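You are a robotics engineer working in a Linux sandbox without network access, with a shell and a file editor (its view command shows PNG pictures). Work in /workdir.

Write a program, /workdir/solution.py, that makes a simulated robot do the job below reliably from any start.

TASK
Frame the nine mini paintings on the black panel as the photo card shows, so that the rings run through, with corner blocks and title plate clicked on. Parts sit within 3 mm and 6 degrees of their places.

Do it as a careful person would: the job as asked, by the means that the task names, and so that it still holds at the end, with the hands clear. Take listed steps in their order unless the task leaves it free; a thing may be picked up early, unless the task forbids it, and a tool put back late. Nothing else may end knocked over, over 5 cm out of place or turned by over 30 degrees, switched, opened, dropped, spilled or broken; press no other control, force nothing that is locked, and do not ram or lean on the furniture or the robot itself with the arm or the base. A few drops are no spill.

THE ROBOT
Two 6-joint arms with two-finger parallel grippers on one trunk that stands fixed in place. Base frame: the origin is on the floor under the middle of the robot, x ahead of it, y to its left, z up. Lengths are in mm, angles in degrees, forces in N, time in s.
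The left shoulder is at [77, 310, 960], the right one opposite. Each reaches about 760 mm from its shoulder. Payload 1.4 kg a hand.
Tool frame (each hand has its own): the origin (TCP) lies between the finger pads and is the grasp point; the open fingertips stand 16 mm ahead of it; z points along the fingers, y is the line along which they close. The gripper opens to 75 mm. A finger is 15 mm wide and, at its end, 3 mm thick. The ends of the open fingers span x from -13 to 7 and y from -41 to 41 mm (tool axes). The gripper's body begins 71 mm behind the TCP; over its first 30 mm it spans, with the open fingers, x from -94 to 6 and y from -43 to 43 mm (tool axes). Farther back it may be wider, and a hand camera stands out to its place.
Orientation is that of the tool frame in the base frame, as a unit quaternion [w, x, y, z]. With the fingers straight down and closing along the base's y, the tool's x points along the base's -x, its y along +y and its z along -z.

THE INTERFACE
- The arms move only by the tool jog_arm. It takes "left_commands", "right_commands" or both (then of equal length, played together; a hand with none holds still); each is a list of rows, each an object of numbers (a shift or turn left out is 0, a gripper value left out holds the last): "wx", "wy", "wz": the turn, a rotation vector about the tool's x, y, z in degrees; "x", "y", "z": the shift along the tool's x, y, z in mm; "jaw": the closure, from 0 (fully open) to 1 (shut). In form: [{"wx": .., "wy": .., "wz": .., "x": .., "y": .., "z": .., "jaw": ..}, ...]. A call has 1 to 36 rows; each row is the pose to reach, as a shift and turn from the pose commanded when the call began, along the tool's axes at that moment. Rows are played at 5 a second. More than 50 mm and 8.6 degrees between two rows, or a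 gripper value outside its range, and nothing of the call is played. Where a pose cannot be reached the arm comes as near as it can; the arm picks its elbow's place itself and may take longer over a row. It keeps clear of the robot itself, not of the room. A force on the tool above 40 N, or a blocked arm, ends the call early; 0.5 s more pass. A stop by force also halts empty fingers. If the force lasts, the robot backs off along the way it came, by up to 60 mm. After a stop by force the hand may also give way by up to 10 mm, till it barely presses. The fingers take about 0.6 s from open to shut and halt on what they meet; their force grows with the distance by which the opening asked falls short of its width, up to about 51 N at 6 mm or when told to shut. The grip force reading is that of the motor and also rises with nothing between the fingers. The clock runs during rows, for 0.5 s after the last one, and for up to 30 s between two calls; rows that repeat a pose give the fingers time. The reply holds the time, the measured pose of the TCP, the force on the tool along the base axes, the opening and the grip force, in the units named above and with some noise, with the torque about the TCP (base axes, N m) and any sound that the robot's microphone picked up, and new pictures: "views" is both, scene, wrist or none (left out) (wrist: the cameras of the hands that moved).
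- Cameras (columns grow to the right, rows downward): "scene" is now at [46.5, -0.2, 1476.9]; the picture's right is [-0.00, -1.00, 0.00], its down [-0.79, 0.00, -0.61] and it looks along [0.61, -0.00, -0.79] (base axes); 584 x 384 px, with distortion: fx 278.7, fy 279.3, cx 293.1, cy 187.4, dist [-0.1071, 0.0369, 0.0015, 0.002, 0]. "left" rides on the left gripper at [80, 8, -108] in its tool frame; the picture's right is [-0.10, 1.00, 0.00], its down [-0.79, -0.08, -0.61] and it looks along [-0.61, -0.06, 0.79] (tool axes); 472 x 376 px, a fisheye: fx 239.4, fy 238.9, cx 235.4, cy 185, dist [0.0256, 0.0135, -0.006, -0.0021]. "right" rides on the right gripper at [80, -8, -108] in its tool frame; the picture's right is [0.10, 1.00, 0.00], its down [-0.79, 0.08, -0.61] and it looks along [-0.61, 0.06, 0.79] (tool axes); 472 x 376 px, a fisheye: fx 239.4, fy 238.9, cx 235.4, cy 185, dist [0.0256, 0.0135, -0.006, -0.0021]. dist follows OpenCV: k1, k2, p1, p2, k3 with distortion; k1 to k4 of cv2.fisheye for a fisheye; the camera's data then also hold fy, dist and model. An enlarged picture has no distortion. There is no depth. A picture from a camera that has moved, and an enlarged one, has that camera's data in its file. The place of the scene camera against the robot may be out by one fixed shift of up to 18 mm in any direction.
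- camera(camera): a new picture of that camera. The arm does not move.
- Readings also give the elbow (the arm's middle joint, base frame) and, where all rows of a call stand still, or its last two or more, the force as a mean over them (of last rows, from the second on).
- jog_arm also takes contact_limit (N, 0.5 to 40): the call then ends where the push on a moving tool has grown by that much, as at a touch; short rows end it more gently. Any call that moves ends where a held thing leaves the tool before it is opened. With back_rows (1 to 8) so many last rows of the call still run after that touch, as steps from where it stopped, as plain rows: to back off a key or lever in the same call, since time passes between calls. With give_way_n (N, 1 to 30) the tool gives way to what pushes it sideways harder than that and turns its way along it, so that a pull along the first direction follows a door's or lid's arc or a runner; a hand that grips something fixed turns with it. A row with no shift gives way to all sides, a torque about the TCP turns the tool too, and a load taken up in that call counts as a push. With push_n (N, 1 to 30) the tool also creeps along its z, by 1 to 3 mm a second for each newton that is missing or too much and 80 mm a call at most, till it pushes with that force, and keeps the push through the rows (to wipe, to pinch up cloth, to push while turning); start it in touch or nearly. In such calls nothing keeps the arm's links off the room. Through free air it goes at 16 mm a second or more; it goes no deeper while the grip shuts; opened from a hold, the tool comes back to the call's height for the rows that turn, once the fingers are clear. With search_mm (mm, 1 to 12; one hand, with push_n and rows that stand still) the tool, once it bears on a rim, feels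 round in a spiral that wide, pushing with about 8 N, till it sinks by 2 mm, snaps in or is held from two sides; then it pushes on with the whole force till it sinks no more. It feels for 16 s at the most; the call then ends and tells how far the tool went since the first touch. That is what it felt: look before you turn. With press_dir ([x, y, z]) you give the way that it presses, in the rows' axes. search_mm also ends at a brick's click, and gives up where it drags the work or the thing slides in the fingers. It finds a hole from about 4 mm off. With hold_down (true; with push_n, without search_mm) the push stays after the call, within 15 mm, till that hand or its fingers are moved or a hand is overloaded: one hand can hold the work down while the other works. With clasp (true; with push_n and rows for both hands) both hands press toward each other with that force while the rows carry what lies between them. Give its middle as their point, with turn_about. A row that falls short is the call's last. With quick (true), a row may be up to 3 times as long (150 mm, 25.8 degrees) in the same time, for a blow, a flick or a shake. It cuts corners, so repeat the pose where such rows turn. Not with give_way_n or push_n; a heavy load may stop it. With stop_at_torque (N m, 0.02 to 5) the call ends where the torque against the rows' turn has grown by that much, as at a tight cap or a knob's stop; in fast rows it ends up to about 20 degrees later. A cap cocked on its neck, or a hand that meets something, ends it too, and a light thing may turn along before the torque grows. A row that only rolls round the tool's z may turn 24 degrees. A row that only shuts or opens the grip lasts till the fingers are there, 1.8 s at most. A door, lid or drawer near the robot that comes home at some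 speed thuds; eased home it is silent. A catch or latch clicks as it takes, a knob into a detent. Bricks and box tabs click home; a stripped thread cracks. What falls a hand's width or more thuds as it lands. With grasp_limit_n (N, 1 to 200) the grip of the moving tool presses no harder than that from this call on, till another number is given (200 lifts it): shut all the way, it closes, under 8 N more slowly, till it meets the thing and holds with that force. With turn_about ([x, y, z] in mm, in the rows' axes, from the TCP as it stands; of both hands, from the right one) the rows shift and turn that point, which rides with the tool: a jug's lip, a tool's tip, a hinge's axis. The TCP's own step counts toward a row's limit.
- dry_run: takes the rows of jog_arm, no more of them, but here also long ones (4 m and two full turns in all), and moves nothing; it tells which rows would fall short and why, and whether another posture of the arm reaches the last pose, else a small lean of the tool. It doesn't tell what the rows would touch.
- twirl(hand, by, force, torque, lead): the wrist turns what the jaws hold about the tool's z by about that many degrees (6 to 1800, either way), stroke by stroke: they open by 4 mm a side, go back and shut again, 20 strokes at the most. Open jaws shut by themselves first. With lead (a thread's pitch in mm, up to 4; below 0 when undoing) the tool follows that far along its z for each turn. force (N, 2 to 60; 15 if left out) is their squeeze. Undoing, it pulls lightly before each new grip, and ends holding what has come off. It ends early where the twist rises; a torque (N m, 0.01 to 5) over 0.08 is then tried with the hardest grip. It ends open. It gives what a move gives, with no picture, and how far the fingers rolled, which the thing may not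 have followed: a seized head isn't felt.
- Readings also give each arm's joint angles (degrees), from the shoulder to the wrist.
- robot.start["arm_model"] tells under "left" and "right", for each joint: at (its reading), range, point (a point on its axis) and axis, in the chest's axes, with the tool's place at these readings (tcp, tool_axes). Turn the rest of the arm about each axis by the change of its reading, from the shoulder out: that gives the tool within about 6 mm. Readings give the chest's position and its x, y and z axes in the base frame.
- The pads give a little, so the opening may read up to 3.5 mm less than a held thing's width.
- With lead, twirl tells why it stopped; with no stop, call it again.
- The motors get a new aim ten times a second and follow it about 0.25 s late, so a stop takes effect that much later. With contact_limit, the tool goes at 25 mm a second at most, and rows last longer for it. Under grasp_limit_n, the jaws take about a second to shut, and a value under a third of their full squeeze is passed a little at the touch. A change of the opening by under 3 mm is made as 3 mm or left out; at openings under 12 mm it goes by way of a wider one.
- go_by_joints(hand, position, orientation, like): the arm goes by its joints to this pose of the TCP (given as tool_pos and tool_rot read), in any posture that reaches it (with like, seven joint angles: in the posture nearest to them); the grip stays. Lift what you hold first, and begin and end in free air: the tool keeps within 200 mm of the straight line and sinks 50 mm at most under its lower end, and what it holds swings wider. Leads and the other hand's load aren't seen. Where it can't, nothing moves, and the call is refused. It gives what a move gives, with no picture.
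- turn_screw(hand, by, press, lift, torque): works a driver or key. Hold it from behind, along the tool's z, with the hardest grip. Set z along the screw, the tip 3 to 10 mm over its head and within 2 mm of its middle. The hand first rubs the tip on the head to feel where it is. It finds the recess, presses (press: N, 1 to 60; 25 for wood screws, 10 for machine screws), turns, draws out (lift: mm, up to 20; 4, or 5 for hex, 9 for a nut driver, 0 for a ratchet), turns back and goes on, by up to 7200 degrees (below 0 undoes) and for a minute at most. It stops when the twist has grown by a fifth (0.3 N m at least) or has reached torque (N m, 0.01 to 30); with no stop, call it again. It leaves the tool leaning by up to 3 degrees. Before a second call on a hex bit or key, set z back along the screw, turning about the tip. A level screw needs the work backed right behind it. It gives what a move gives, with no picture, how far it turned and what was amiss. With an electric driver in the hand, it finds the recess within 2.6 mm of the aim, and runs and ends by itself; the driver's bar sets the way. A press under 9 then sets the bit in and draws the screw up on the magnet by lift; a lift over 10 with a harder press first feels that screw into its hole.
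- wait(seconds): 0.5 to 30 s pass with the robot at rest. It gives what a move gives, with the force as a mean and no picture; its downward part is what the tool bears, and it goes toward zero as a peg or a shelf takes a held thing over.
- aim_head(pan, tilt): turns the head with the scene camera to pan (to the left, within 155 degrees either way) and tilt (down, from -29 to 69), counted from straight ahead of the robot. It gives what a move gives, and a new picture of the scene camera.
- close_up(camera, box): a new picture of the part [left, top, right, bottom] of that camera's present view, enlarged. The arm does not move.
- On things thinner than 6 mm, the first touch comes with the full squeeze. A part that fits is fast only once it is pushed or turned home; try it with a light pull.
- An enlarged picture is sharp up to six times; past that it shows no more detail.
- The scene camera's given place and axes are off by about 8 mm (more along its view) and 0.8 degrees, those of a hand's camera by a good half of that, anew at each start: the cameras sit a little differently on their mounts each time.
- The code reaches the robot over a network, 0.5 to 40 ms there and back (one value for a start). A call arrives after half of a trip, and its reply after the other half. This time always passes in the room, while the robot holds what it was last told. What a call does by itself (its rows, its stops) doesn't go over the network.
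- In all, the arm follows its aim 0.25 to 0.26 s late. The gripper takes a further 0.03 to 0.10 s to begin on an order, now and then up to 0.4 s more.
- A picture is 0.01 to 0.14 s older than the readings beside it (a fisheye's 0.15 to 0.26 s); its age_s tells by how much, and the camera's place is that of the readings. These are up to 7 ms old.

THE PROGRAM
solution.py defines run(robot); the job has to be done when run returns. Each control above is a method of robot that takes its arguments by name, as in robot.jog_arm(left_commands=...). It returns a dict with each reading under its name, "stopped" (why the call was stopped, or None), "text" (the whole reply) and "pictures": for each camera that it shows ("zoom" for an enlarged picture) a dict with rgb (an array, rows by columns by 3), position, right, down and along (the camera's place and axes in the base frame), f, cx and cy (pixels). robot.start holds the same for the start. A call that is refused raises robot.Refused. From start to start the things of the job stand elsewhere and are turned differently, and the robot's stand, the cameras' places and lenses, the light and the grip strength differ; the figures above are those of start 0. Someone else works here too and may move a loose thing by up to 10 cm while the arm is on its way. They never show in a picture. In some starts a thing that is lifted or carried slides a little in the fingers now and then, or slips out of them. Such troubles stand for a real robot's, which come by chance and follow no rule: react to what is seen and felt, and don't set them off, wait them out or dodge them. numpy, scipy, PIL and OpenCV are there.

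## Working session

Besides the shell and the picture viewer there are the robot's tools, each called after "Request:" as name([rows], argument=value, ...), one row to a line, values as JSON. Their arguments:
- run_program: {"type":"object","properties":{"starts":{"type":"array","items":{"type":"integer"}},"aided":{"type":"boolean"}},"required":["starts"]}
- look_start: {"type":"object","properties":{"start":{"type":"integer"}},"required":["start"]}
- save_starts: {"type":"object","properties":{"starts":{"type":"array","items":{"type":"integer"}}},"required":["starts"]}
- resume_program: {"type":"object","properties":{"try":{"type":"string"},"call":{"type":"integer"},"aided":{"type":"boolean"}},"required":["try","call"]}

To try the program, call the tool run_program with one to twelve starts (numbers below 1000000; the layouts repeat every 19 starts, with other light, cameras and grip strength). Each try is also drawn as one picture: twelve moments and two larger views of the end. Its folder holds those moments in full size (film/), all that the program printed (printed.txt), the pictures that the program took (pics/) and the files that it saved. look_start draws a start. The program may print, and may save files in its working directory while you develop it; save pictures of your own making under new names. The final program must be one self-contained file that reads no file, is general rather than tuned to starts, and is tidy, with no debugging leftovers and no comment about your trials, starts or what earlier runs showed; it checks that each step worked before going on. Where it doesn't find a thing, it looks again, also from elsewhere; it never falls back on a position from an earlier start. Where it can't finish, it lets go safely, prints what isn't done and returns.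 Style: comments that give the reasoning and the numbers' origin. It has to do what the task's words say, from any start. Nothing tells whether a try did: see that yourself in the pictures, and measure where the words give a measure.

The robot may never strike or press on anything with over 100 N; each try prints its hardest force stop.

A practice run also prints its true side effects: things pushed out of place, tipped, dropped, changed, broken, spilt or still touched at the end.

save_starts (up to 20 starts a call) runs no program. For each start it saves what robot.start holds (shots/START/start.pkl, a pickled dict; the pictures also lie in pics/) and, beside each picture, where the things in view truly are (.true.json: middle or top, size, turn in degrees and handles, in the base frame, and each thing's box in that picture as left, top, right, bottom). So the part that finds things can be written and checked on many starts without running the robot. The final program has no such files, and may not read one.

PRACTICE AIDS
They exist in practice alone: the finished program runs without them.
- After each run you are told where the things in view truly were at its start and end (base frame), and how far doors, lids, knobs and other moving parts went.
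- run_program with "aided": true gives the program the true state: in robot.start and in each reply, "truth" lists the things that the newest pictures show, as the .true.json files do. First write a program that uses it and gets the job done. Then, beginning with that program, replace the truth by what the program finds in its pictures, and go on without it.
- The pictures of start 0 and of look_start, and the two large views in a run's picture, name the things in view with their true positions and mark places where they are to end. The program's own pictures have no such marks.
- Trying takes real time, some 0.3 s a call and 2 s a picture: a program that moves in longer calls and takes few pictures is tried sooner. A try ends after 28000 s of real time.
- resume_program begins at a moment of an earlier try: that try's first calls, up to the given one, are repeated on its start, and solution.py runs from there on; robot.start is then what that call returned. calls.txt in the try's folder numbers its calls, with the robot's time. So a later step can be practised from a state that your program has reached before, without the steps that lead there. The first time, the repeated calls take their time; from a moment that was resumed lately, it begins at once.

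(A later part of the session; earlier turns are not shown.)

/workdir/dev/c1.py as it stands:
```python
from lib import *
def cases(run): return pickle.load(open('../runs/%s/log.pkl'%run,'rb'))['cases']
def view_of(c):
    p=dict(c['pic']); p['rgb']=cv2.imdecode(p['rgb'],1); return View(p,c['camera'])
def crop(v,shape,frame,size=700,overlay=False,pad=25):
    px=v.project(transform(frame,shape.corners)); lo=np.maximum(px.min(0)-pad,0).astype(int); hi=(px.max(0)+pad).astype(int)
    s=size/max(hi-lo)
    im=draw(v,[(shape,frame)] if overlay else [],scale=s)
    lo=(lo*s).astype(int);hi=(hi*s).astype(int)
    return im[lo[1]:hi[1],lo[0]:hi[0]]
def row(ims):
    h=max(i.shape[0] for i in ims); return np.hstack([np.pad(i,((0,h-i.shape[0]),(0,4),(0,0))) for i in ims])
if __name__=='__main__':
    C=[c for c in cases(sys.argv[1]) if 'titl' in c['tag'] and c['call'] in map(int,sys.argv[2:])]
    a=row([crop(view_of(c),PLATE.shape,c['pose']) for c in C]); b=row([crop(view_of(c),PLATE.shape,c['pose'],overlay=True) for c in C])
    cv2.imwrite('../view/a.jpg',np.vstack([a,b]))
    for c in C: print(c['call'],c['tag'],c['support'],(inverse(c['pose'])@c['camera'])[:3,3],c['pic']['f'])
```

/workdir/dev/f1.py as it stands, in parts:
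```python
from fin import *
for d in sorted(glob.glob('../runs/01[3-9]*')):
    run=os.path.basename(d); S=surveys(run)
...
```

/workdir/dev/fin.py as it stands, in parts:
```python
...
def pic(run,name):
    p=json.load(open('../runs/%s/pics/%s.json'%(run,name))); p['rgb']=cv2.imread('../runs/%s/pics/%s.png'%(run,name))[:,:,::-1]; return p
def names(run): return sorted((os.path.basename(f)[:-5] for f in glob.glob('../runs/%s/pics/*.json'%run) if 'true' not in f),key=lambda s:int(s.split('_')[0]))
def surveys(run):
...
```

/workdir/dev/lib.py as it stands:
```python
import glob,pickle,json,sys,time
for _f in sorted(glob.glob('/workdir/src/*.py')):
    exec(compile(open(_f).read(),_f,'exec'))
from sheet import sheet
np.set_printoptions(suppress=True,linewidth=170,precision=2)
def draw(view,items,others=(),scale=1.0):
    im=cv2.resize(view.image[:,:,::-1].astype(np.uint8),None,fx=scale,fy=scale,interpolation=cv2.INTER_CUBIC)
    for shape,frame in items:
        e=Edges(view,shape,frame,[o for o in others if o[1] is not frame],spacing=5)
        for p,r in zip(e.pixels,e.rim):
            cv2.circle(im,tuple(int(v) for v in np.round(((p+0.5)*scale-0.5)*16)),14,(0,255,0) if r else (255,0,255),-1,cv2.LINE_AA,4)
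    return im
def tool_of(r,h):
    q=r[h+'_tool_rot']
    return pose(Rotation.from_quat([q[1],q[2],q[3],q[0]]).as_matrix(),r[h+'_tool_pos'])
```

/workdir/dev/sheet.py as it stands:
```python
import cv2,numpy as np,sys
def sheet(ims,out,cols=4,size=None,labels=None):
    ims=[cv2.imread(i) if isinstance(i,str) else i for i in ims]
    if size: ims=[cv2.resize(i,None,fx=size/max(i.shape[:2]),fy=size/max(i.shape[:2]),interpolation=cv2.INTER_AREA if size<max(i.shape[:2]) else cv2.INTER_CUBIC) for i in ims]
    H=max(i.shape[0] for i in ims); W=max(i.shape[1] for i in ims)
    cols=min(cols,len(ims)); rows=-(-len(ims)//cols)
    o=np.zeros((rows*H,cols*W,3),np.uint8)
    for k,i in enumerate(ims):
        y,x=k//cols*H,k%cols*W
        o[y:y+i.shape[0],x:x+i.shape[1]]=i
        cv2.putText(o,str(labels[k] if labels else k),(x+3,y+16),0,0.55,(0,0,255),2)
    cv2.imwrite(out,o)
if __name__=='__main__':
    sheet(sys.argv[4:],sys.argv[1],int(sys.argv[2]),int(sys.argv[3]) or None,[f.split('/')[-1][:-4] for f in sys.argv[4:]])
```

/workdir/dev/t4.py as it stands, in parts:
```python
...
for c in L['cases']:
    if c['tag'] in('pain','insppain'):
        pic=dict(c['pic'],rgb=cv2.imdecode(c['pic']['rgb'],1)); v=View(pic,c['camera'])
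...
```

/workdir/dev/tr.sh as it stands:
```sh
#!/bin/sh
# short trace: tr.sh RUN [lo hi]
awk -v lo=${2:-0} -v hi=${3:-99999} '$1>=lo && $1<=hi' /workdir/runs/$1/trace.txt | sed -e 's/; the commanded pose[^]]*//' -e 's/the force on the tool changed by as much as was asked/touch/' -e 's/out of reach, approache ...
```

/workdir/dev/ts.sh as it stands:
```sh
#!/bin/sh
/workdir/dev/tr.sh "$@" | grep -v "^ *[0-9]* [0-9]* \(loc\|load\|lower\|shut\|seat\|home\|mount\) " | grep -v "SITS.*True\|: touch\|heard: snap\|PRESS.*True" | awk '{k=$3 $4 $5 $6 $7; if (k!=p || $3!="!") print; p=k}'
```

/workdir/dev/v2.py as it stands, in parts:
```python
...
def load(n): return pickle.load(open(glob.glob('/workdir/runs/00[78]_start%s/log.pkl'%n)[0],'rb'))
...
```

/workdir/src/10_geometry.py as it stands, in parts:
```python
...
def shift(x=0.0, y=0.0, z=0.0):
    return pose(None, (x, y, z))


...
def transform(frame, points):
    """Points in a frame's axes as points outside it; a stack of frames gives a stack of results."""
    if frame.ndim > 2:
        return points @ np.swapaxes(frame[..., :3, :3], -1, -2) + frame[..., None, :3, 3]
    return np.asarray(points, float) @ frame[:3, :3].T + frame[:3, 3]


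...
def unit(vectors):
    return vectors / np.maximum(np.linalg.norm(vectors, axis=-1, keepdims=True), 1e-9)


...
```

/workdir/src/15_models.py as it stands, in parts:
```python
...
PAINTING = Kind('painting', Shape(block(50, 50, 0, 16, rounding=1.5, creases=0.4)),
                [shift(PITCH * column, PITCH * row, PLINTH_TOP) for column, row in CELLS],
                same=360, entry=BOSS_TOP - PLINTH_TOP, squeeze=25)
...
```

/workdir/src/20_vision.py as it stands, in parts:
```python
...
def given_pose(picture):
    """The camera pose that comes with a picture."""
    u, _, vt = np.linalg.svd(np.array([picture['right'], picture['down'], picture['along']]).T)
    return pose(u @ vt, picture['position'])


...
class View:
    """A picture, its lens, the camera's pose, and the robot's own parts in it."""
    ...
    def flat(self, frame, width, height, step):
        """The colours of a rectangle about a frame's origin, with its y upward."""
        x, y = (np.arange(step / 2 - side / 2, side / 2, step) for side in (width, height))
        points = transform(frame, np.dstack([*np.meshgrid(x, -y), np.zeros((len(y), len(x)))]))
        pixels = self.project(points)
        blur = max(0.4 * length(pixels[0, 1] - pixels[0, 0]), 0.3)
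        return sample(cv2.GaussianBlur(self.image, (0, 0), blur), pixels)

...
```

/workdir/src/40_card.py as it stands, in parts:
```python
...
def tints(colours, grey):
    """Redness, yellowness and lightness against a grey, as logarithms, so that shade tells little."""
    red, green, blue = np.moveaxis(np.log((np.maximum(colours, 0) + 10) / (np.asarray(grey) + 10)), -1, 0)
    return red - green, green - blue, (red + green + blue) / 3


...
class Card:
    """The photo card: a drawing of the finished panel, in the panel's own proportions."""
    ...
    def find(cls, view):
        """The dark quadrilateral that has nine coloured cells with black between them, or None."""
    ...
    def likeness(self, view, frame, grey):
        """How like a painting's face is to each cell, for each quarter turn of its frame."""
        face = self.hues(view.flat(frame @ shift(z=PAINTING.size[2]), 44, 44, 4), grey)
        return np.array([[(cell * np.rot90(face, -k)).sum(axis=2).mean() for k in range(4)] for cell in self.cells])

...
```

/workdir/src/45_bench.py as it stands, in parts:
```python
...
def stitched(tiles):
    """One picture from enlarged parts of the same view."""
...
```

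View /workdir/view/a.jpg

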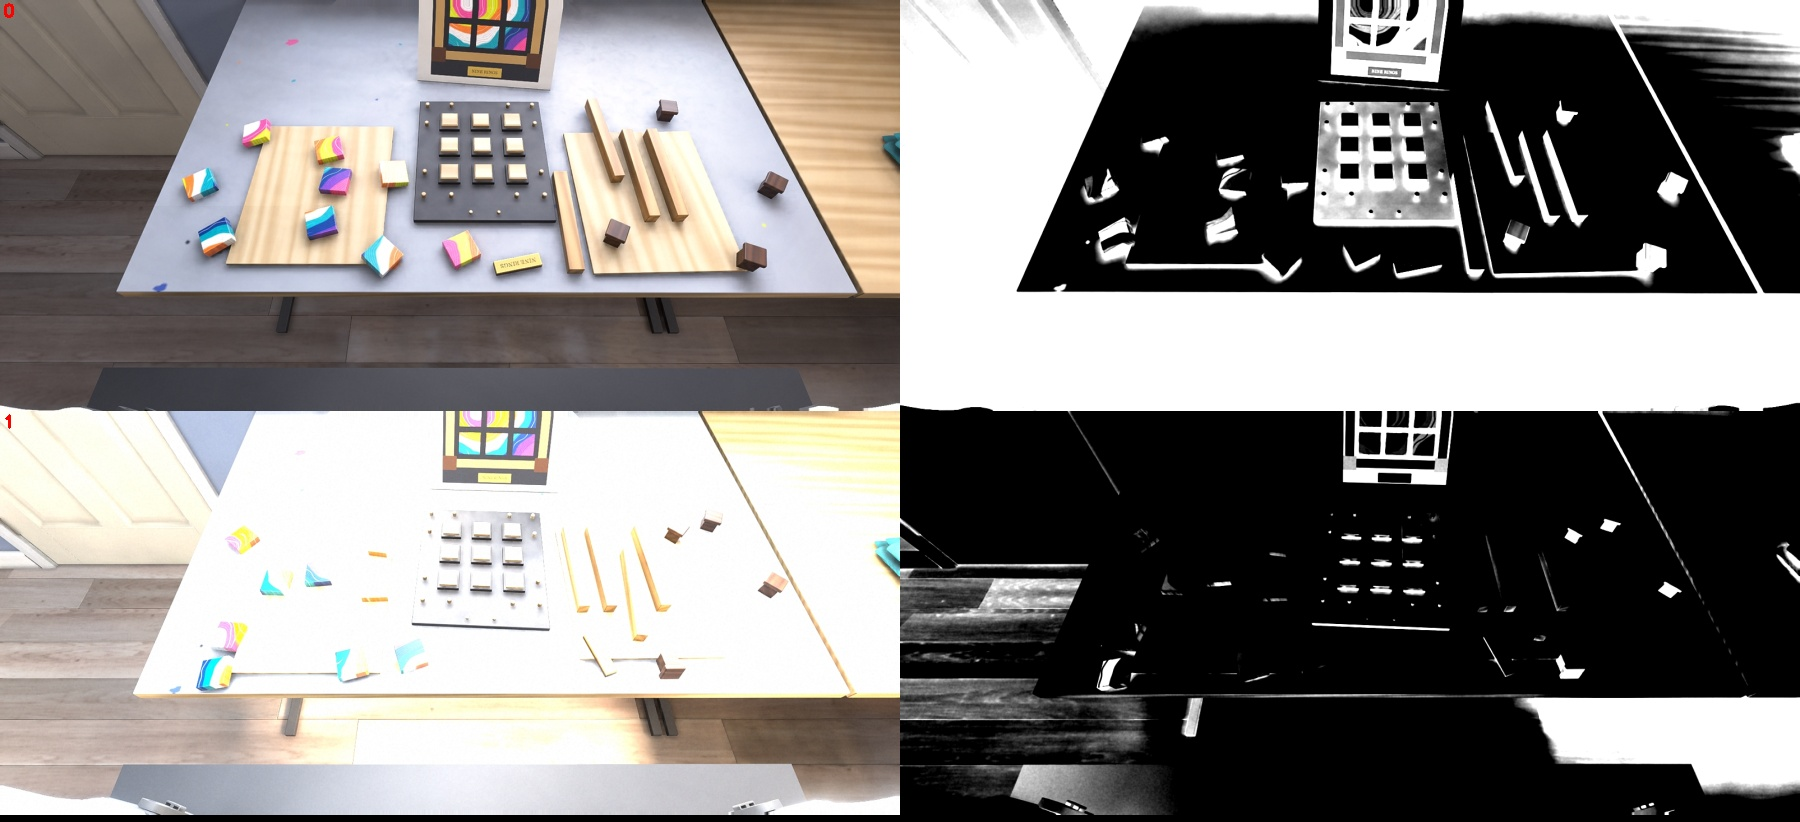

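```bash
cd /workdir/dev; cat l1.py; python3 l1.py 2>&1 | tail -30 | cut -c1-200; python3 sheet.py ../view/a.jpg 3 500 ../runs/017_start57/pics/000_left.png ../runs/017_start57/pics/000_right.png ../runs/017_start57/pics/000_scene.png
```

```text
import glob,cv2,numpy as np,re
R=[]
for f in glob.glob('../shots/*/pics/000_scene.png')+glob.glob('../runs/0[01][7-9]_*/pics/000_scene.png')+glob.glob('../runs/01[36]_*/pics/000_scene.png'):
    n=int(re.findall(r'(\d+)/pics',f)[0]); a=cv2.imread(f)
    if any(r[1]==n for r in R): continue
    t=a[140:250,170:430]
    R.append(((t.min(2)>=248).mean(),n,np.median(t.mean(2)),a.mean(),a,[cv2.imread(f.replace('scene',h)) for h in('left','right')]))
R.sort(key=lambda r:-r[0]-r[2]/1000)
print(len(R)); print(' '.join('%d:%.2f/%d/%d'%(r[1],r[0],r[2],r[3]) for r in R))
def tile(r):
    a=cv2.resize(r[4][30:290,100:500],(390,254)); cv2.putText(a,str(r[1]),(3,20),0,.7,(0,0,255),2); return a
S=R[:16]+R[-4:]
cv2.imwrite('../view/a.jpg',np.vstack([np.hstack([tile(r) for r in S[i:i+4]]) for i in range(0,20,4)]))
111
57:0.76/254/223 1016:0.03/206/117 41:0.01/197/122 1009:0.00/194/138 0:0.00/192/131 33:0.00/190/125 1010:0.01/184/117 1003:0.00/185/136 1032:0.00/182/124 50:0.00/178/131 30:0.00/177/115 20:0.00/174/131
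```

View /workdir/view/a.jpg

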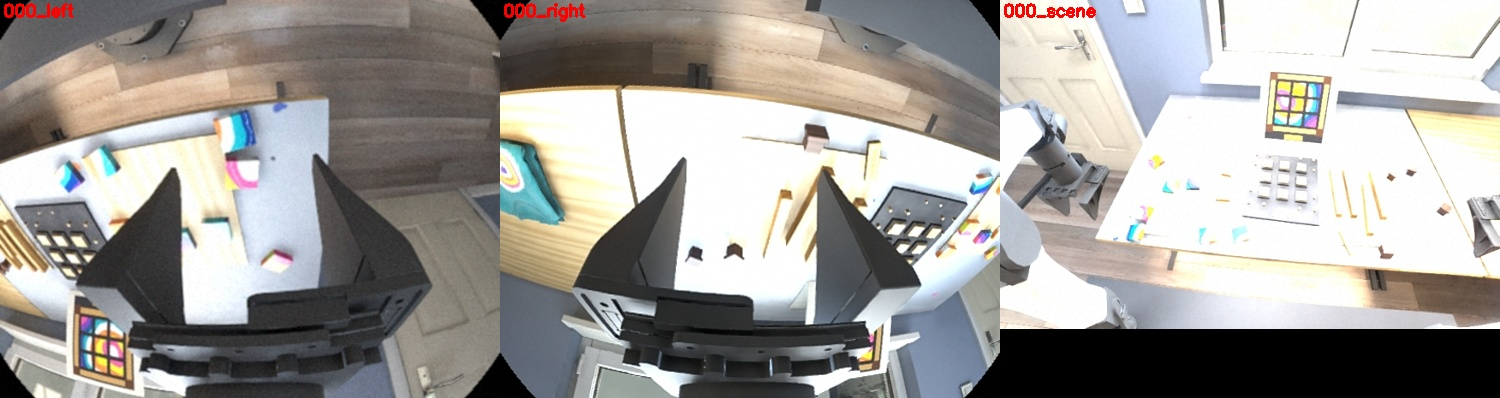

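```bash
cd /workdir/dev; cat > i1.py <<'E'
"""collect flat faces of paintings from hand views + card cells"""
from fin import *
from c1 import cases,view_of
out=[]
for d in sorted(glob.glob('../runs/01[3-9]*')):
    run=os.path.basename(d)
    if run in('017_start57',) or run[:3] in('014','015'): continue
    N=names(run); card=None
    for i,n in enumerate(N[:40]):
        if 'zoom' in n and i and 'scene' in N[i-1] and pic(run,n)['f']>900:
            q=pic(run,n); cv=View(q,given_pose(q)); card=Card.find(cv)
            if card: break
    if card is None: print(run,'no card'); continue
    cells=[cv.flat(card.frame@shift(*s[:2,3]),44,44,2) for s in PAINTING.seats]
    k=0
    for c in cases(run):
        if c['tag'] in('pain','insppain') and c['support']>0.55:
            v=view_of(c); f=c['pose']@shift(z=16)
            x,y=(np.arange(-21,22,2.0),)*2
            P=transform(f,np.dstack([*np.meshgrid(x,-y),np.zeros((22,22))]).reshape(-1,3))
            hand=min(('left','right'),key=lambda h:0)
            out.append(dict(run=run,call=c['call'],tag=c['tag'],face=v.flat(f,44,44,2),cells=cells,white=card.white,lik=card.likeness(v,c['pose'],(150,150,150)),pose=c['pose'],support=c['support'])); k+=1
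    print(run,k,card.white)
pickle.dump(out,open('faces.pkl','wb'))
E
python3 i1.py; cat > i2.py <<'E'
from lib import *
F=pickle.load(open('faces.pkl','rb'))
def marg(l):
    s=np.sort(l.ravel()); return s[-1],s[-1]-s[-2]
F.sort(key=lambda f:marg(f['lik'])[1])
print(len(F),np.percentile([marg(f['lik'])[1] for f in F],[1,5,10,25,50]),np.percentile([marg(f['lik'])[0] for f in F],[1,5,10,25,50]))
ims=[];lab=[]
for f in F[:39]:
    c,k=np.unravel_index(f['lik'].argmax(),(9,4)); ims.append(np.uint8(f['face'][:,:,::-1])); lab.append('%s/%d %d,%d %.2f'%(f['run'][-2:],f['call'],c+1,k,f['lik'].max()))
ims+=[np.uint8(c[:,:,::-1]) for c in F[0]['cells']]; lab+=list(range(1,10))
sheet(ims,'../view/a.jpg',8,180,lab)
E
python3 i2.py
```

```text
013_start38 34 [237.58 222.28 195.74]
013_start40 34 [198.39 196.28 190.54]
016_start39 30 [157.64 182.68 188.93]
016_start47 37 [166.12 163.04 158.94]
016_start50 35 [246.25 237.44 225.54]
016_start52 35 [209.91 205.59 185.67]
017_start42 50 [208.23 200.76 200.05]
017_start44 45 [217.86 217.46 202.02]
017_start46 48 [188.43 186.23 165.29]
017_start48 37 [187.78 182.01 170.27]
017_start49 35 [206.33 210.3  201.95]
420 [0.02 0.03 0.03 0.05 0.19] [0.65 0.87 0.92 0.97 0.98]
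```

View /workdir/view/a.jpg

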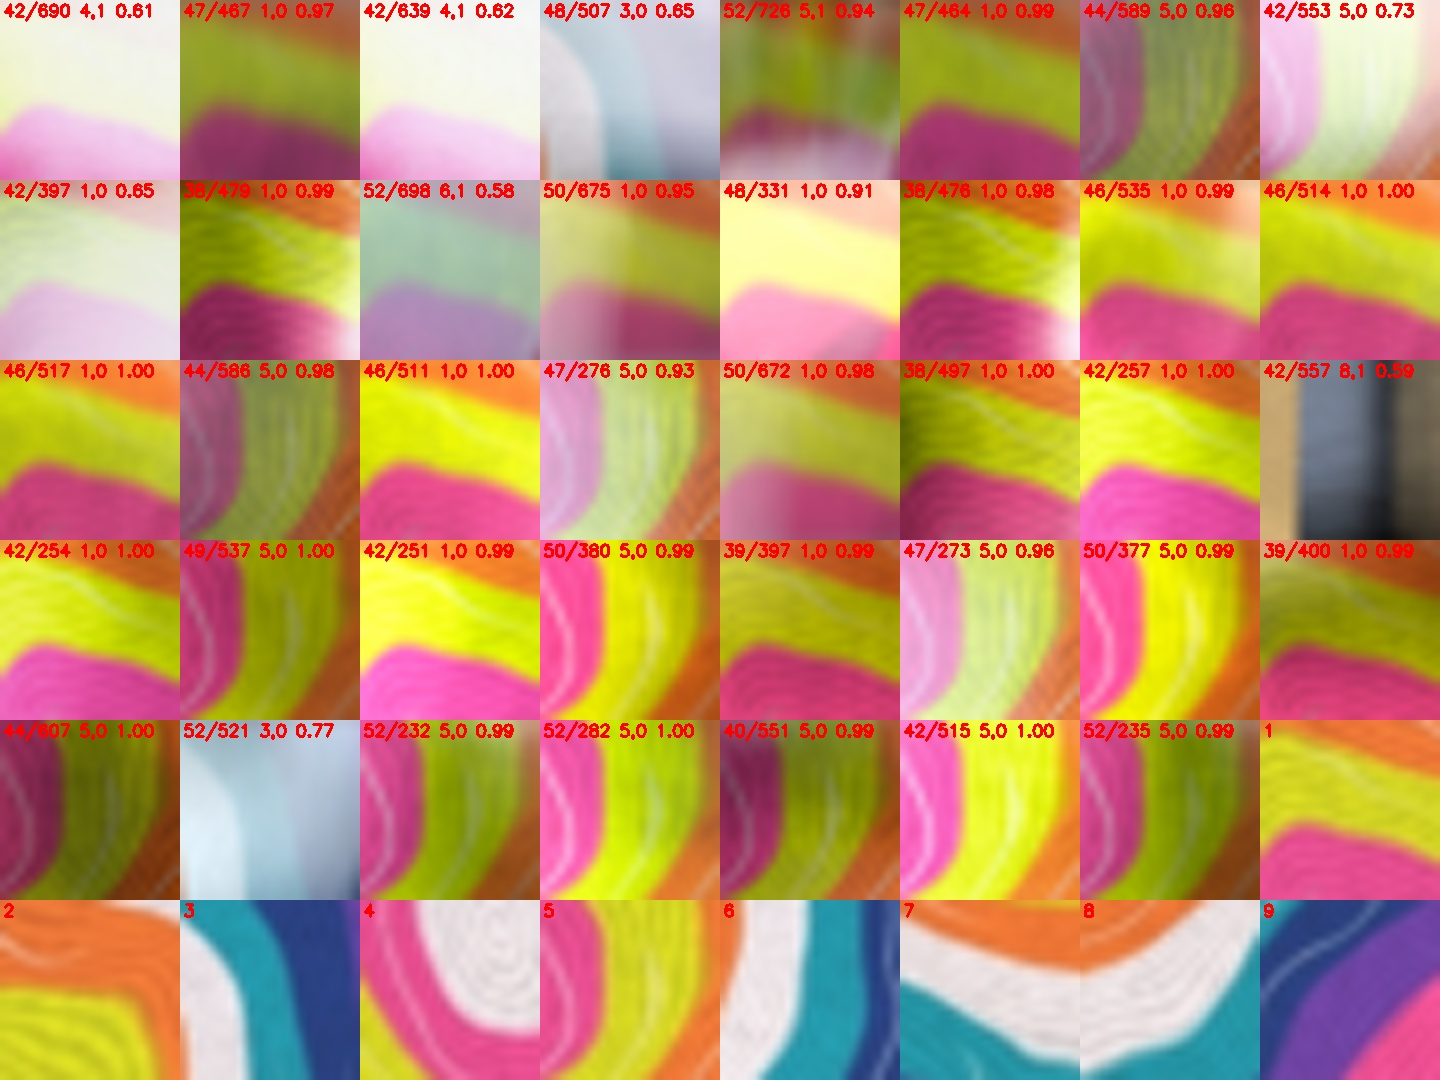

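```bash
cd /workdir/dev; cat > i3.py <<'E'
from lib import *
F=pickle.load(open(sys.argv[1] if len(sys.argv)>1 else 'faces.pkl','rb'))
def f_log(c):
    r,y,l=tints(c,150); return np.dstack([r,y])
def f_chroma(c):
    c=c+10; n=c/c.sum(2,keepdims=True); return n
def f_max(c):
    c=c+10; return c/c.max(2,keepdims=True)
def f_lin(c): return c-c.mean(2,keepdims=True)
def f_maxl(c):
    c=c+10; return np.dstack([c/c.max(2,keepdims=True),0.3*np.log(c.max(2))])
def norm(a): return unit((a-a.mean((0,1))).ravel())
def local(a,s=5):
    a=a-a.mean((0,1)); e=cv2.GaussianBlur(np.float32((a**2).sum(2)),(0,0),s); return a/np.sqrt(e+0.1*e.mean())[...,None]
def lik(f,fn):
    a=fn(f['face']); return np.array([[norm(fn(c))@norm(np.rot90(a,-k)) for k in range(4)] for c in f['cells']])
M=dict(log=f_log,chroma=f_chroma,mx=f_max,lin=f_lin,maxl=f_maxl,lmax=lambda c:local(f_max(c)),lchroma=lambda c:local(f_chroma(c)))
L={n:np.array([lik(f,fn).ravel() for f in F]) for n,fn in M.items()}; L['old']=np.array([f['lik'].ravel() for f in F])
lab=sum(v for k,v in L.items() if k!='old').argmax(1); R=np.arange(len(F))
for n,l in L.items():
    own=l[R,lab]; o=l.copy(); o[R,lab]=-1; m=own-o.max(1)
    print('%8s'%n,'own',np.percentile(own,[.5,1,2,5,25,50]),'margin',np.percentile(m,[.5,1,2,5,25,50]),'wrong',(m<0).sum())
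l=L['mx']; own=l[R,lab]; o=l.copy(); o[R,lab]=-1; m=own-o.max(1)
I=list(np.argsort(own)[:12])+list(np.argsort(m)[:12])
sheet([np.uint8(F[i]['face'][:,:,::-1]) for i in I],'../view/a.jpg',6,230,['%s/%d %d,%d %.2f %.2f'%(F[i]['run'][-2:],F[i]['call'],lab[i]//4+1,lab[i]%4,own[i],m[i]) for i in I])
E
python3 i3.py
```

```text
     log own [0.56 0.6  0.65 0.77 0.91 0.96] margin [0.01 0.02 0.03 0.05 0.1  0.21] wrong 2
  chroma own [0.58 0.61 0.66 0.77 0.92 0.98] margin [0.   0.02 0.04 0.06 0.09 0.18] wrong 2
      mx own [0.48 0.52 0.57 0.73 0.92 0.97] margin [0.02 0.02 0.05 0.06 0.1  0.29] wrong 1
     lin own [0.65 0.74 0.78 0.86 0.94 0.97] margin [0.02 0.03 0.04 0.05 0.09 0.24] wrong 2
    maxl own [0.48 0.52 0.56 0.72 0.91 0.96] margin [0.02 0.02 0.05 0.06 0.1  0.29] wrong 1
    lmax own [0.46 0.49 0.57 0.73 0.91 0.97] margin [0.02 0.03 0.05 0.07 0.1  0.31] wrong 2
 lchroma own [0.62 0.62 0.68 0.75 0.92 0.98] margin [0.02 0.04 0.05 0.06 0.09 0.2 ] wrong 2
     old own [0.54 0.65 0.72 0.87 0.97 0.98] margin [-0.03 -0.01  0.02  0.03  0.05  0.19] wrong 5
```

View /workdir/view/a.jpg

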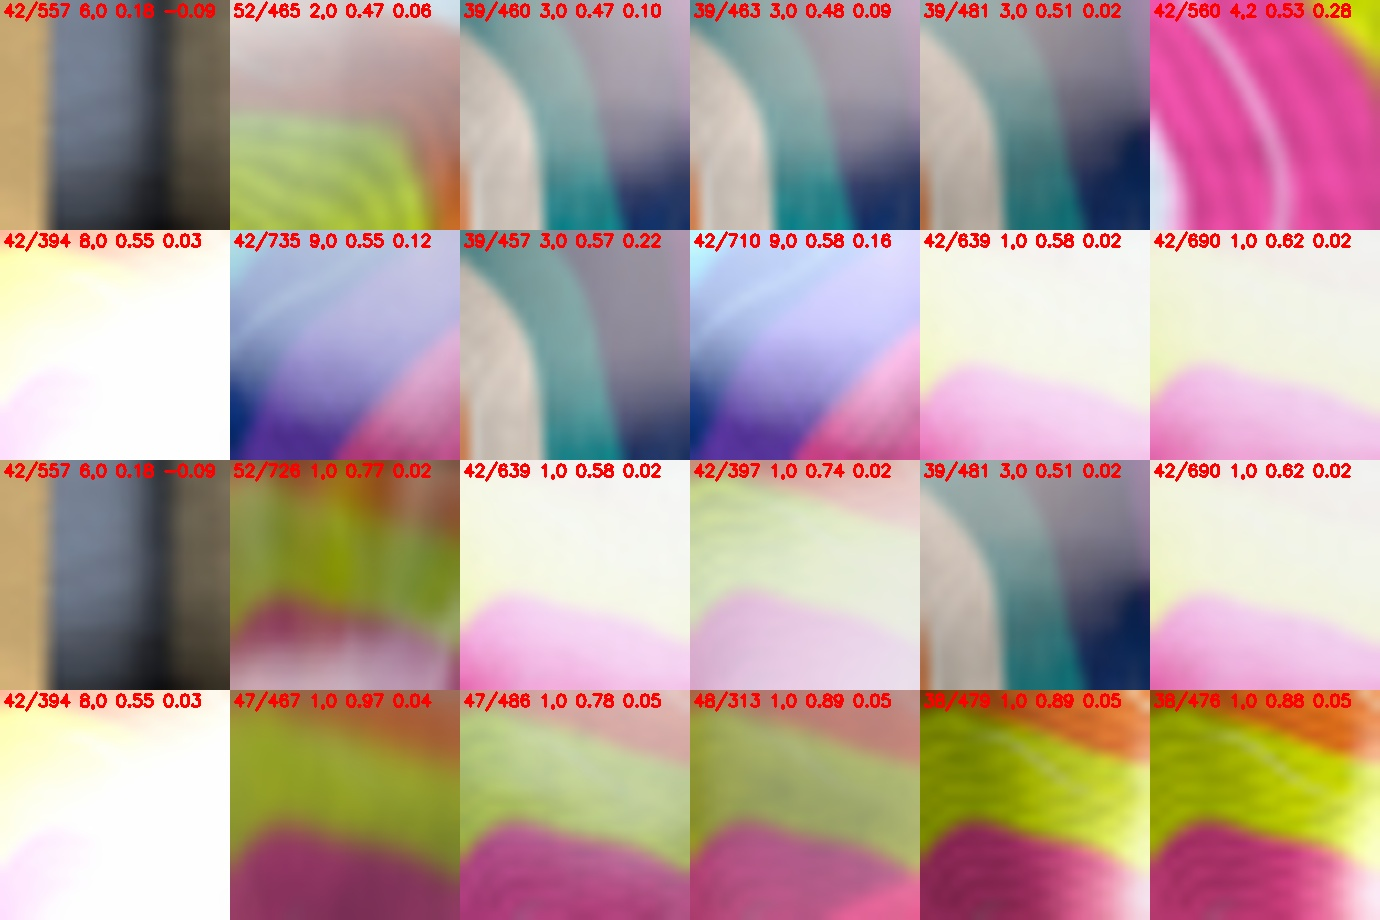

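```bash
cd /workdir/dev; ./ts.sh 017_start46 | grep -n -B3 -A3 "identify changed" | head -40; cat > i4.py <<'E'
from lib import *
F=pickle.load(open(sys.argv[1] if len(sys.argv)>1 else 'faces.pkl','rb'))
def f_lin(c): return np.float32(c-c.mean(2,keepdims=True))
def norm(a): return unit((a-a.mean((0,1))).ravel())
G=lambda a,s:cv2.GaussianBlur(a,(0,0),s)
def dog(c,s0,s1): a=f_lin(c); return G(a,s0)-G(a,s1)
def soft(a,k=0.5): 
    n=np.linalg.norm(a,axis=2,keepdims=True); return a/(n+k*n.mean()+1)
def lik(f,fn):
    a=fn(f['face']); return np.array([[norm(fn(c))@norm(np.rot90(a,-k)) for k in range(4)] for c in f['cells']])
M=dict(lin=f_lin,d3=lambda c:dog(c,.7,3),d5=lambda c:dog(c,.7,5),sd3=lambda c:soft(dog(c,.7,3)),sd5=lambda c:soft(dog(c,.7,5)),sl=lambda c:soft(f_lin(c)-f_lin(c).mean((0,1))))
L={n:np.array([lik(f,fn).ravel() for f in F]) for n,fn in M.items()}; L['old']=np.array([f['lik'].ravel() for f in F])
lab=sum(v for k,v in L.items() if k!='old').argmax(1); R=np.arange(len(F))
for n,l in L.items():
    own=l[R,lab]; o=l.copy(); o[R,lab]=-1; m=own-o.max(1)
    print('%8s'%n,'own',np.percentile(own,[.5,1,2,5,25,50]),'margin',np.percentile(m,[.5,1,2,5,25,50]),'wrong',(m<0).sum())
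l=L['d3']; own=l[R,lab]; o=l.copy(); o[R,lab]=-1; m=own-o.max(1)
I=list(np.argsort(own)[:12])+list(np.argsort(m)[:6])+[i for i in R if F[i]['run'][-2:]=='46' and F[i]['lik'].argmax()%4][:6]
sheet([np.uint8(F[i]['face'][:,:,::-1]) for i in I],'../view/a.jpg',6,230,['%s/%d %d,%d %.2f %.2f'%(F[i]['run'][-2:],F[i]['call'],lab[i]//4+1,lab[i]%4,own[i],m[i]) for i in I])
E
python3 i4.py
```

```text
1- 11 7 holes -0.10
2- 11 7 holes -0.21
3- 11 7 holes -0.20
4: 11 7 identify changed title plate
5- 11 7 survey 18 panel [569.1 71.9 768.6] -179.0 edge [304.2 69.6 757. ]
6- 30 37 STEP title plate [377.5 -22.1 757. ] left cost 2.3 lean 15 seat 0 [ 0. -145. 0.]
7- 62 77 STEP rail [ 580.5 -150.8 766. ] right cost 2.4 lean 15 seat 3 [111. -0. 0.]
--
27- 604 690 STEP painting 4 [662.2 283.1 762.2] left cost 8.7 lean 45 seat None [435. 330. 766.]
28- 622 720 STEP painting 4 [435. 330. 766.] left cost 1.2 lean 0 seat 3 [-64. 0. 7.5]
29- 646 750 STEP painting 5 [601.4 604.5 757. ] left cost 9.8 lean 45 seat None [435. 330. 766.]
30: 649 760 identify changed painting 2
31- 649 760 STEP painting 2 [602.4 608.1 757.2] left cost 9.8 lean 45 seat None [ 435. -230. 766.]
32: 652 764 identify changed painting 5
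33- 652 764 STEP painting 5 [602.1 608.7 757.3] left cost 9.8 lean 45 seat None [435. 330. 766.]
34- 669 789 STEP painting 5 [435. 330. 766.] left cost 1.2 lean 0 seat 4 [0. 0. 7.5]
35- 683 806 TROUBLE the panel is not where it was
     lin own [0.65 0.74 0.78 0.86 0.94 0.97] margin [0.02 0.03 0.04 0.05 0.09 0.24] wrong 0
      d3 own [0.46 0.77 0.8  0.85 0.93 0.96] margin [0.09 0.1  0.13 0.17 0.26 0.62] wrong 1
      d5 own [0.54 0.75 0.79 0.85 0.93 0.97] margin [0.04 0.06 0.08 0.1  0.16 0.5 ] wrong 0
     sd3 own [0.37 0.78 0.79 0.83 0.93 0.96] margin [0.06 0.1  0.13 0.16 0.23 0.6 ] wrong 2
     sd5 own [0.47 0.78 0.8  0.84 0.93 0.97] margin [0.03 0.07 0.08 0.1  0.14 0.51] wrong 1
      sl own [0.65 0.74 0.8  0.83 0.93 0.97] margin [0.04 0.05 0.05 0.07 0.1  0.27] wrong 0
     old own [0.53 0.59 0.72 0.87 0.97 0.98] margin [-0.09 -0.03  0.02  0.02  0.05  0.19] wrong 6
```

View /workdir/view/a.jpg

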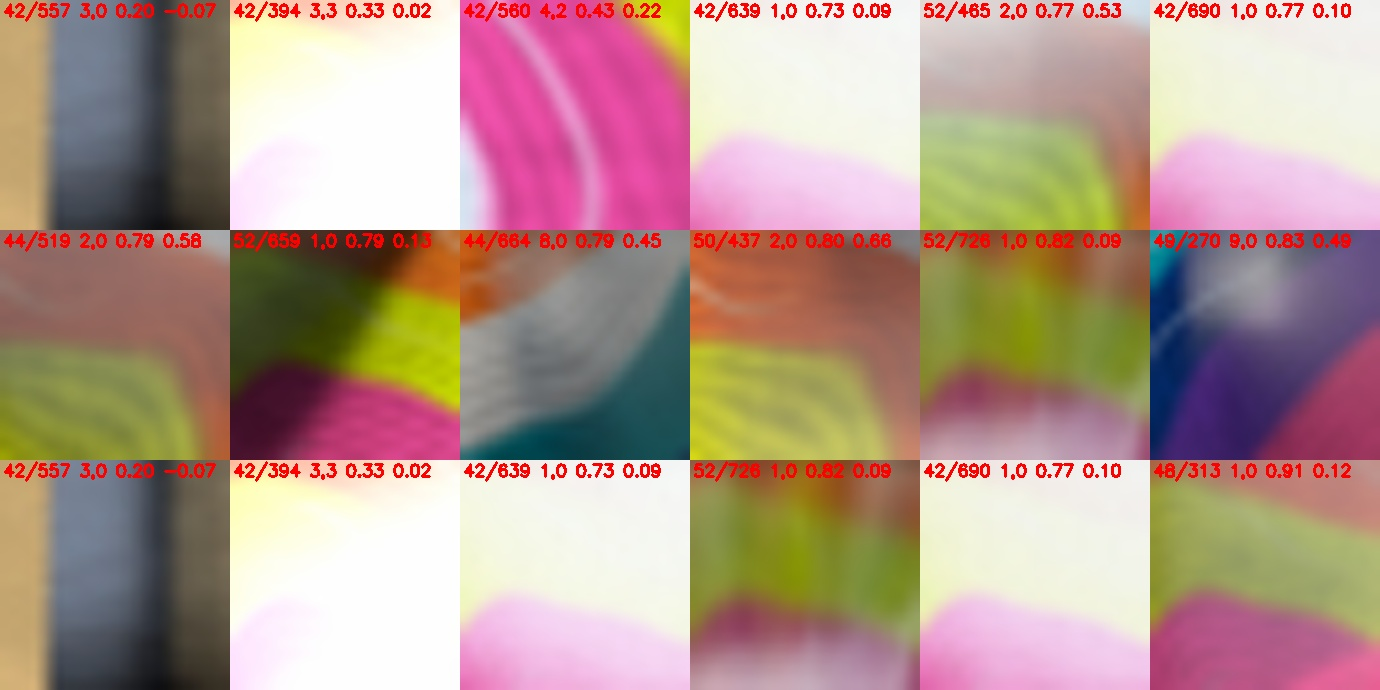

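```bash
cd /workdir/dev; ls ../runs/017_start42/ov | grep -i "survey\|027" | head -5; python3 - <<'E'
from fin import *
S=surveys('017_start42')
a=stitched([pic('017_start42',n) for n in S[3]])['rgb'][:,:,::-1]
b=cv2.imread('../runs/017_start42/ov/0303_survey.jpg')
c=cv2.imread(glob.glob('../runs/017_start42/ov/027*')[0])
cv2.imwrite('../view/a.jpg',np.vstack([np.hstack([cv2.resize(a[260:560,750:1250],None,fx=2,fy=2),cv2.resize(c,(560,600))]),b[150:]]),[1,92])
E
```

```text
0025_survey.jpg
0272_rail.jpg
0275_panel.jpg
0278_panel.jpg
0303_survey.jpgTraceback (most recent call last):
  File "<stdin>", line 6, in <module>
    return _nx.concatenate(arrs, 0, dtype=dtype, casting=casting)
           ~~~~~~~~~~~~~~~^^^^^^^^^^^^^^^^^^^^^^^^^^^^^^^^^^^^^^^
ValueError: all the input array dimensions except for the concatenation axis must match exactly, but along dimension 1, the array at index 0 has size 1560 and the array at index 1 has size 1545
```

View /workdir/view/a.jpg

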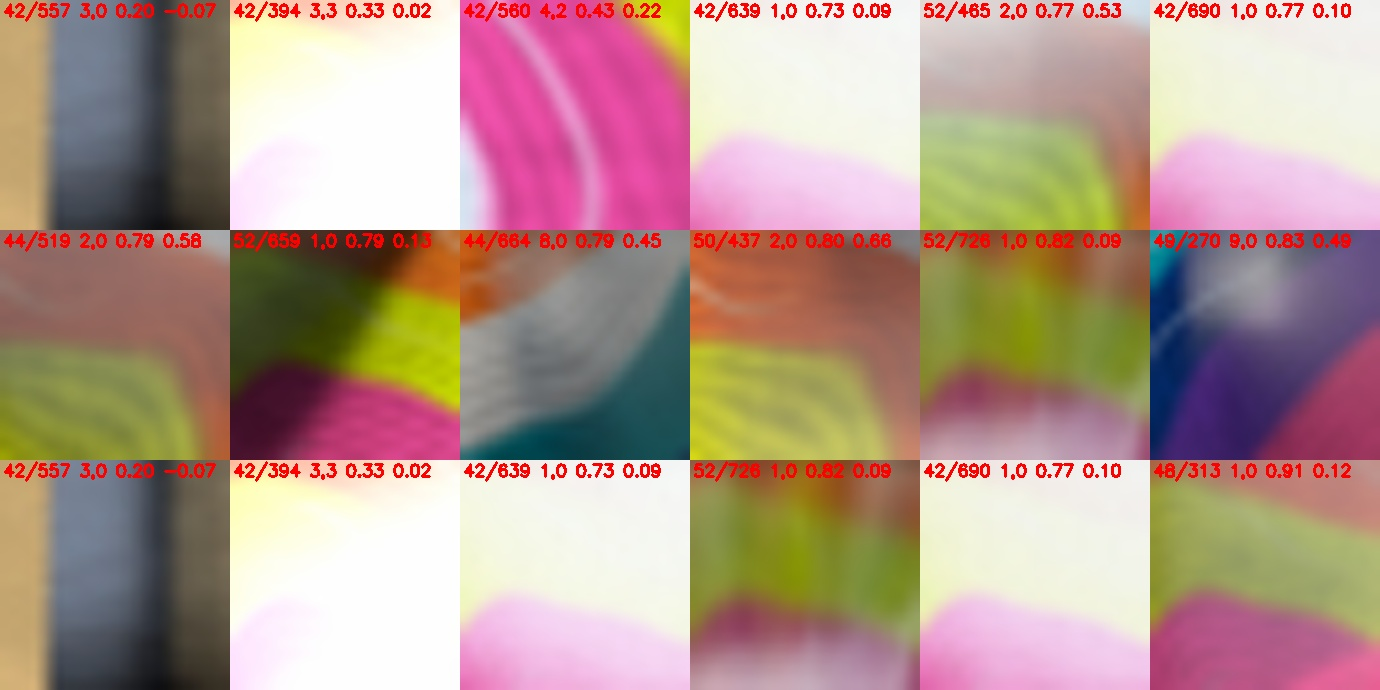

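```bash
cd /workdir/dev; python3 - <<'E' && echo ok
from fin import *
S=surveys('017_start42')
a=stitched([pic('017_start42',n) for n in S[3]])['rgb'][:,:,::-1]
b=cv2.imread('../runs/017_start42/ov/0303_survey.jpg')
c=cv2.imread(glob.glob('../runs/017_start42/ov/0272*')[0])
cv2.imwrite('../view/b.jpg',np.vstack([np.hstack([cv2.resize(a[300:560,750:1250],None,fx=2,fy=2),cv2.resize(c,(545,520))]),b[150:]]),[1,92])
E
```

```text
ok
```

View /workdir/view/b.jpg

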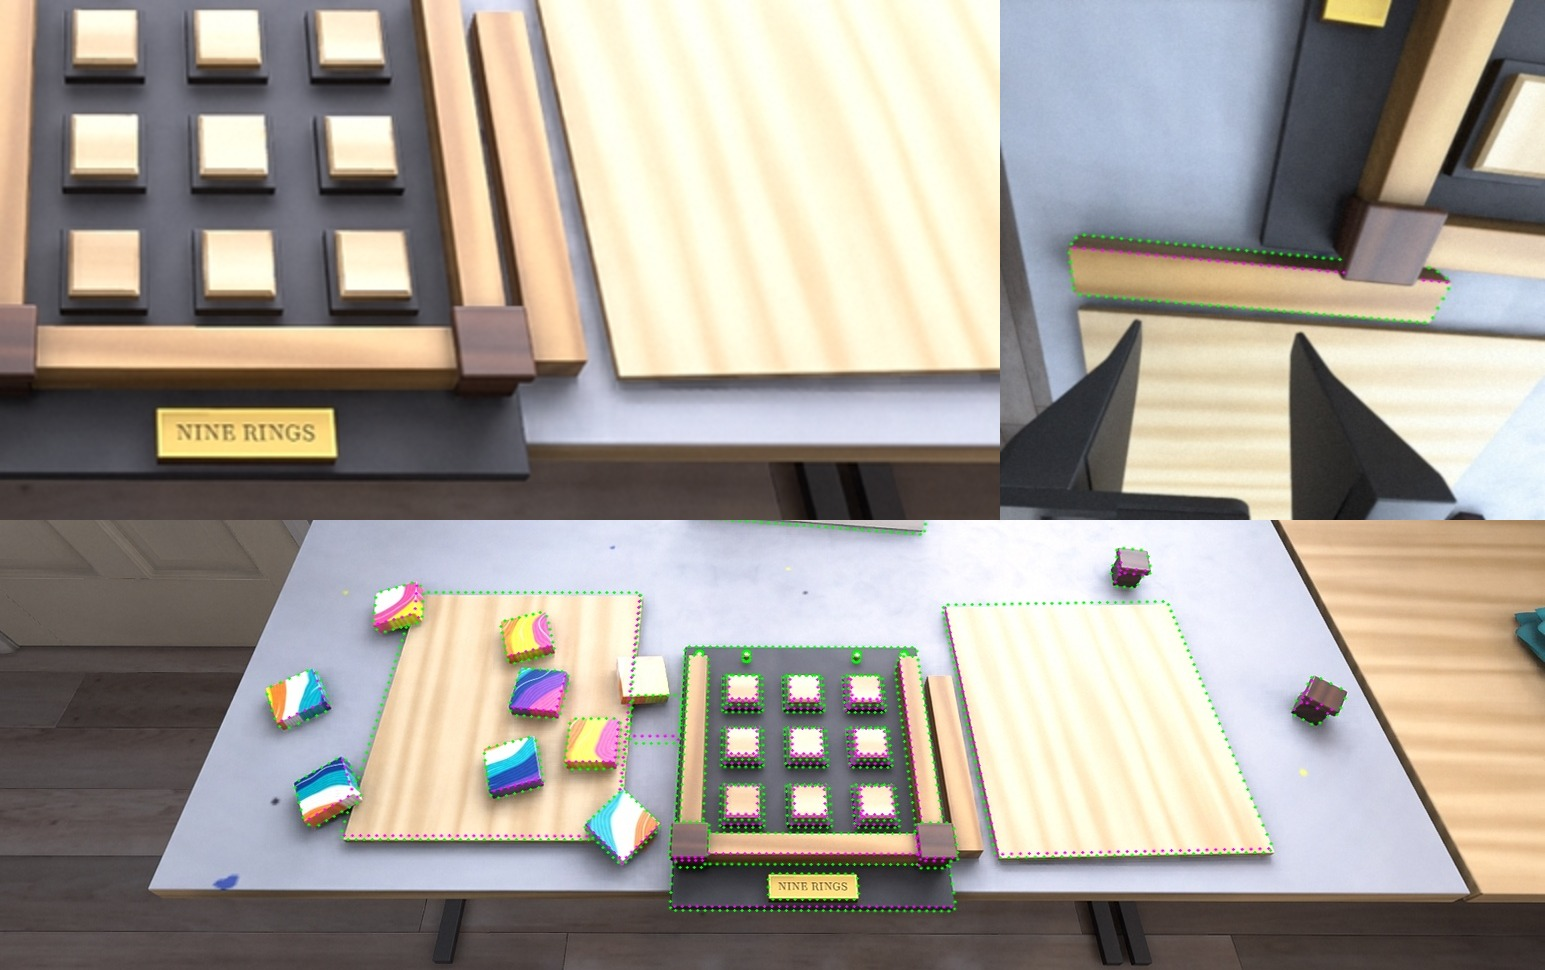

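```bash
cd /workdir/dev; nproc; cat > replay.py <<'E'
"""replay.py RUN: replays a run with its own solution.py; dumps bench state before each review to states/RUN.pkl"""
import sys,os,pickle,json,glob,cv2,numpy as np,tempfile
cv2.setNumThreads(1)
run=sys.argv[1]; D='/workdir/runs/'+run
L=pickle.load(open(D+'/log.pkl','rb'))['log']
N=sorted((os.path.basename(f)[:-5] for f in glob.glob(D+'/pics/*.json') if 'true' not in f),key=lambda s:int(s.split('_')[0]))
def pic(n):
    p=json.load(open(D+'/pics/%s.json'%n)); p['rgb']=np.ascontiguousarray(cv2.imread(D+'/pics/%s.png'%n)[:,:,::-1]); return p
n=int(run.split('start')[1])
class Stop(BaseException): pass
class Fake:
    class Refused(Exception): pass
    def __init__(s):
        s.start=pickle.load(open('/workdir/shots/%d/start.pkl'%n,'rb')); s.i=0; s.p=3
    def __getattr__(s,name):
        def f(**k):
            if s.i>=len(L) or L[s.i]['name']!=name: print(run,'diverged',s.i,len(L)); raise Stop
            r=dict(L[s.i]['reply']); s.i+=1
            if name in('aim_head','camera','close_up'):
                r['pictures']={'zoom' if name=='close_up' else 'scene':pic(N[s.p])}; s.p+=1
            return r
        return f
os.chdir(tempfile.mkdtemp())
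src=open(D+'/solution.py').read().split('import time,pickle')[0]
G={}; exec(src,G); R=Fake(); OUT=[]
def state(b): return dict(panel=b.panel,edge=b.edge,boards=b.boards,level=b.level,span=list(b.span),stand=(b.stand[0].solids[0].rings,b.stand[1]),
    misses=[(k.name,p) for k,p in b.misses],parts=[dict(kind=p.kind.name,pose=p.pose,cell=p.cell,seat=p.seat,home=p.home,clicked=p.clicked,looks=p.looks) for p in b.parts])
old=G['Bench'].review
def review(b,sv):
    v=sv.view; e=dict(call=R.i,before=state(b),image=cv2.imencode('.png',v.image.astype(np.uint8))[1],f=v.f,centre=v.centre,camera=v.camera)
    old(b,sv); e['after']=state(b); OUT.append(e)
G['Bench'].review=review
try: G['run'](R)
except Stop: pass
os.makedirs('/workdir/dev/states',exist_ok=True); pickle.dump(OUT,open('/workdir/dev/states/%s.pkl'%run,'wb')); print(run,R.i,len(L),len(OUT))
E
ls ../shots | tr '\n' ' '
```

```text
2
0 1 10 1000 1001 1002 1003 1004 1005 1006 1007 1008 1009 1010 1011 1012 1013 1014 1015 1016 1017 1018 1019 1020 1021 1022 1023 1024 1025 1026 1027 1028 1029 1030 1031 1032 1033 1034 1035 1036 1037 1038 1039 1040 1041 1042 1043 1044 1045 1046 1047 1048 1049 1050 1051 1052 1053 1054 1055 1056 1057 1058 1059 11 12 13 14 15 16 17 18 2 3 4 5 6 7 8 9 
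```

Request:
save_starts(starts=[38,39,40,42,44,46,47,48,49,50,52,57])

```text
shots/38: start.pkl, pics/000_scene.true.json, pics/000_right.true.json, pics/000_left.true.json
shots/39: start.pkl, pics/000_scene.true.json, pics/000_right.true.json, pics/000_left.true.json
shots/40: start.pkl, pics/000_scene.true.json, pics/000_right.true.json, pics/000_left.true.json
shots/42: start.pkl, pics/000_scene.true.json, pics/000_right.true.json, pics/000_left.true.json
shots/44: start.pkl, pics/000_scene.true.json, pics/000_right.true.json, pics/000_left.true.json
shots/46: start.pkl, pics/000_scene.true.json, pics/000_right.true.json, pics/000_left.true.json
shots/47: start.pkl, pics/000_scene.true.json, pics/000_right.true.json, pics/000_left.true.json
shots/48: start.pkl, pics/000_scene.true.json, pics/000_right.true.json, pics/000_left.true.json
shots/49: start.pkl, pics/000_scene.true.json, pics/000_right.true.json, pics/000_left.true.json
shots/50: start.pkl, pics/000_scene.true.json, pics/000_right.true.json, pics/000_left.true.json
shots/52: start.pkl, pics/000_scene.true.json, pics/000_right.true.json, pics/000_left.true.json
shots/57: start.pkl, pics/000_scene.true.json, pics/000_right.true.json, pics/000_left.true.json
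```

```bash
cd /workdir/dev; export OMP_NUM_THREADS=1 OPENBLAS_NUM_THREADS=1; (time (ls ../runs | grep "^01[67]" | grep -v 57 | xargs -P 2 -n 1 python3 replay.py 2>&1 | grep -v "^Looking\|^Done" | tail -30)) 2>&1
```

```text
016_start39 758 758 4
Not done: 1 x title plate not in place
016_start47 1043 1043 12
016_start50 813 813 8
016_start52 733 733 5
017_start44 885 885 8
Not done: 1 x painting not in place; 2 x corner block not in place; 1 x rail not in place
017_start42 780 780 14
017_start48 681 681 3
017_start46 924 924 9
017_start49 831 831 6

real	6m47.280s
user	11m12.615s
sys	0m15.857s
```

```bash
cd /workdir/dev; ls -la states; diff -rq src_bak_017 ../src
```

```text
total 104824
drwxr-xr-x 2 agent agent     4096 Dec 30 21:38 .
drwxr-xr-x 5 agent agent     4096 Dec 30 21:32 ..
-rw-r--r-- 1 agent agent  5353536 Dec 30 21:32 016_start39.pkl
-rw-r--r-- 1 agent agent 20015499 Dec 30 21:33 016_start47.pkl
-rw-r--r-- 1 agent agent 14532681 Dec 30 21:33 016_start50.pkl
-rw-r--r-- 1 agent agent  6748279 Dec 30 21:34 016_start52.pkl
-rw-r--r-- 1 agent agent 19233806 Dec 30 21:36 017_start42.pkl
-rw-r--r-- 1 agent agent 13156790 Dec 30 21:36 017_start44.pkl
-rw-r--r-- 1 agent agent 14933981 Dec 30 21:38 017_start46.pkl
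-rw-r--r-- 1 agent agent  4034653 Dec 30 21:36 017_start48.pkl
-rw-r--r-- 1 agent agent  9301718 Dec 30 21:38 017_start49.pkl
Files src_bak_017/10_geometry.py and ../src/10_geometry.py differ
Files src_bak_017/45_bench.py and ../src/45_bench.py differ
Files src_bak_017/60_hands.py and ../src/60_hands.py differ
```

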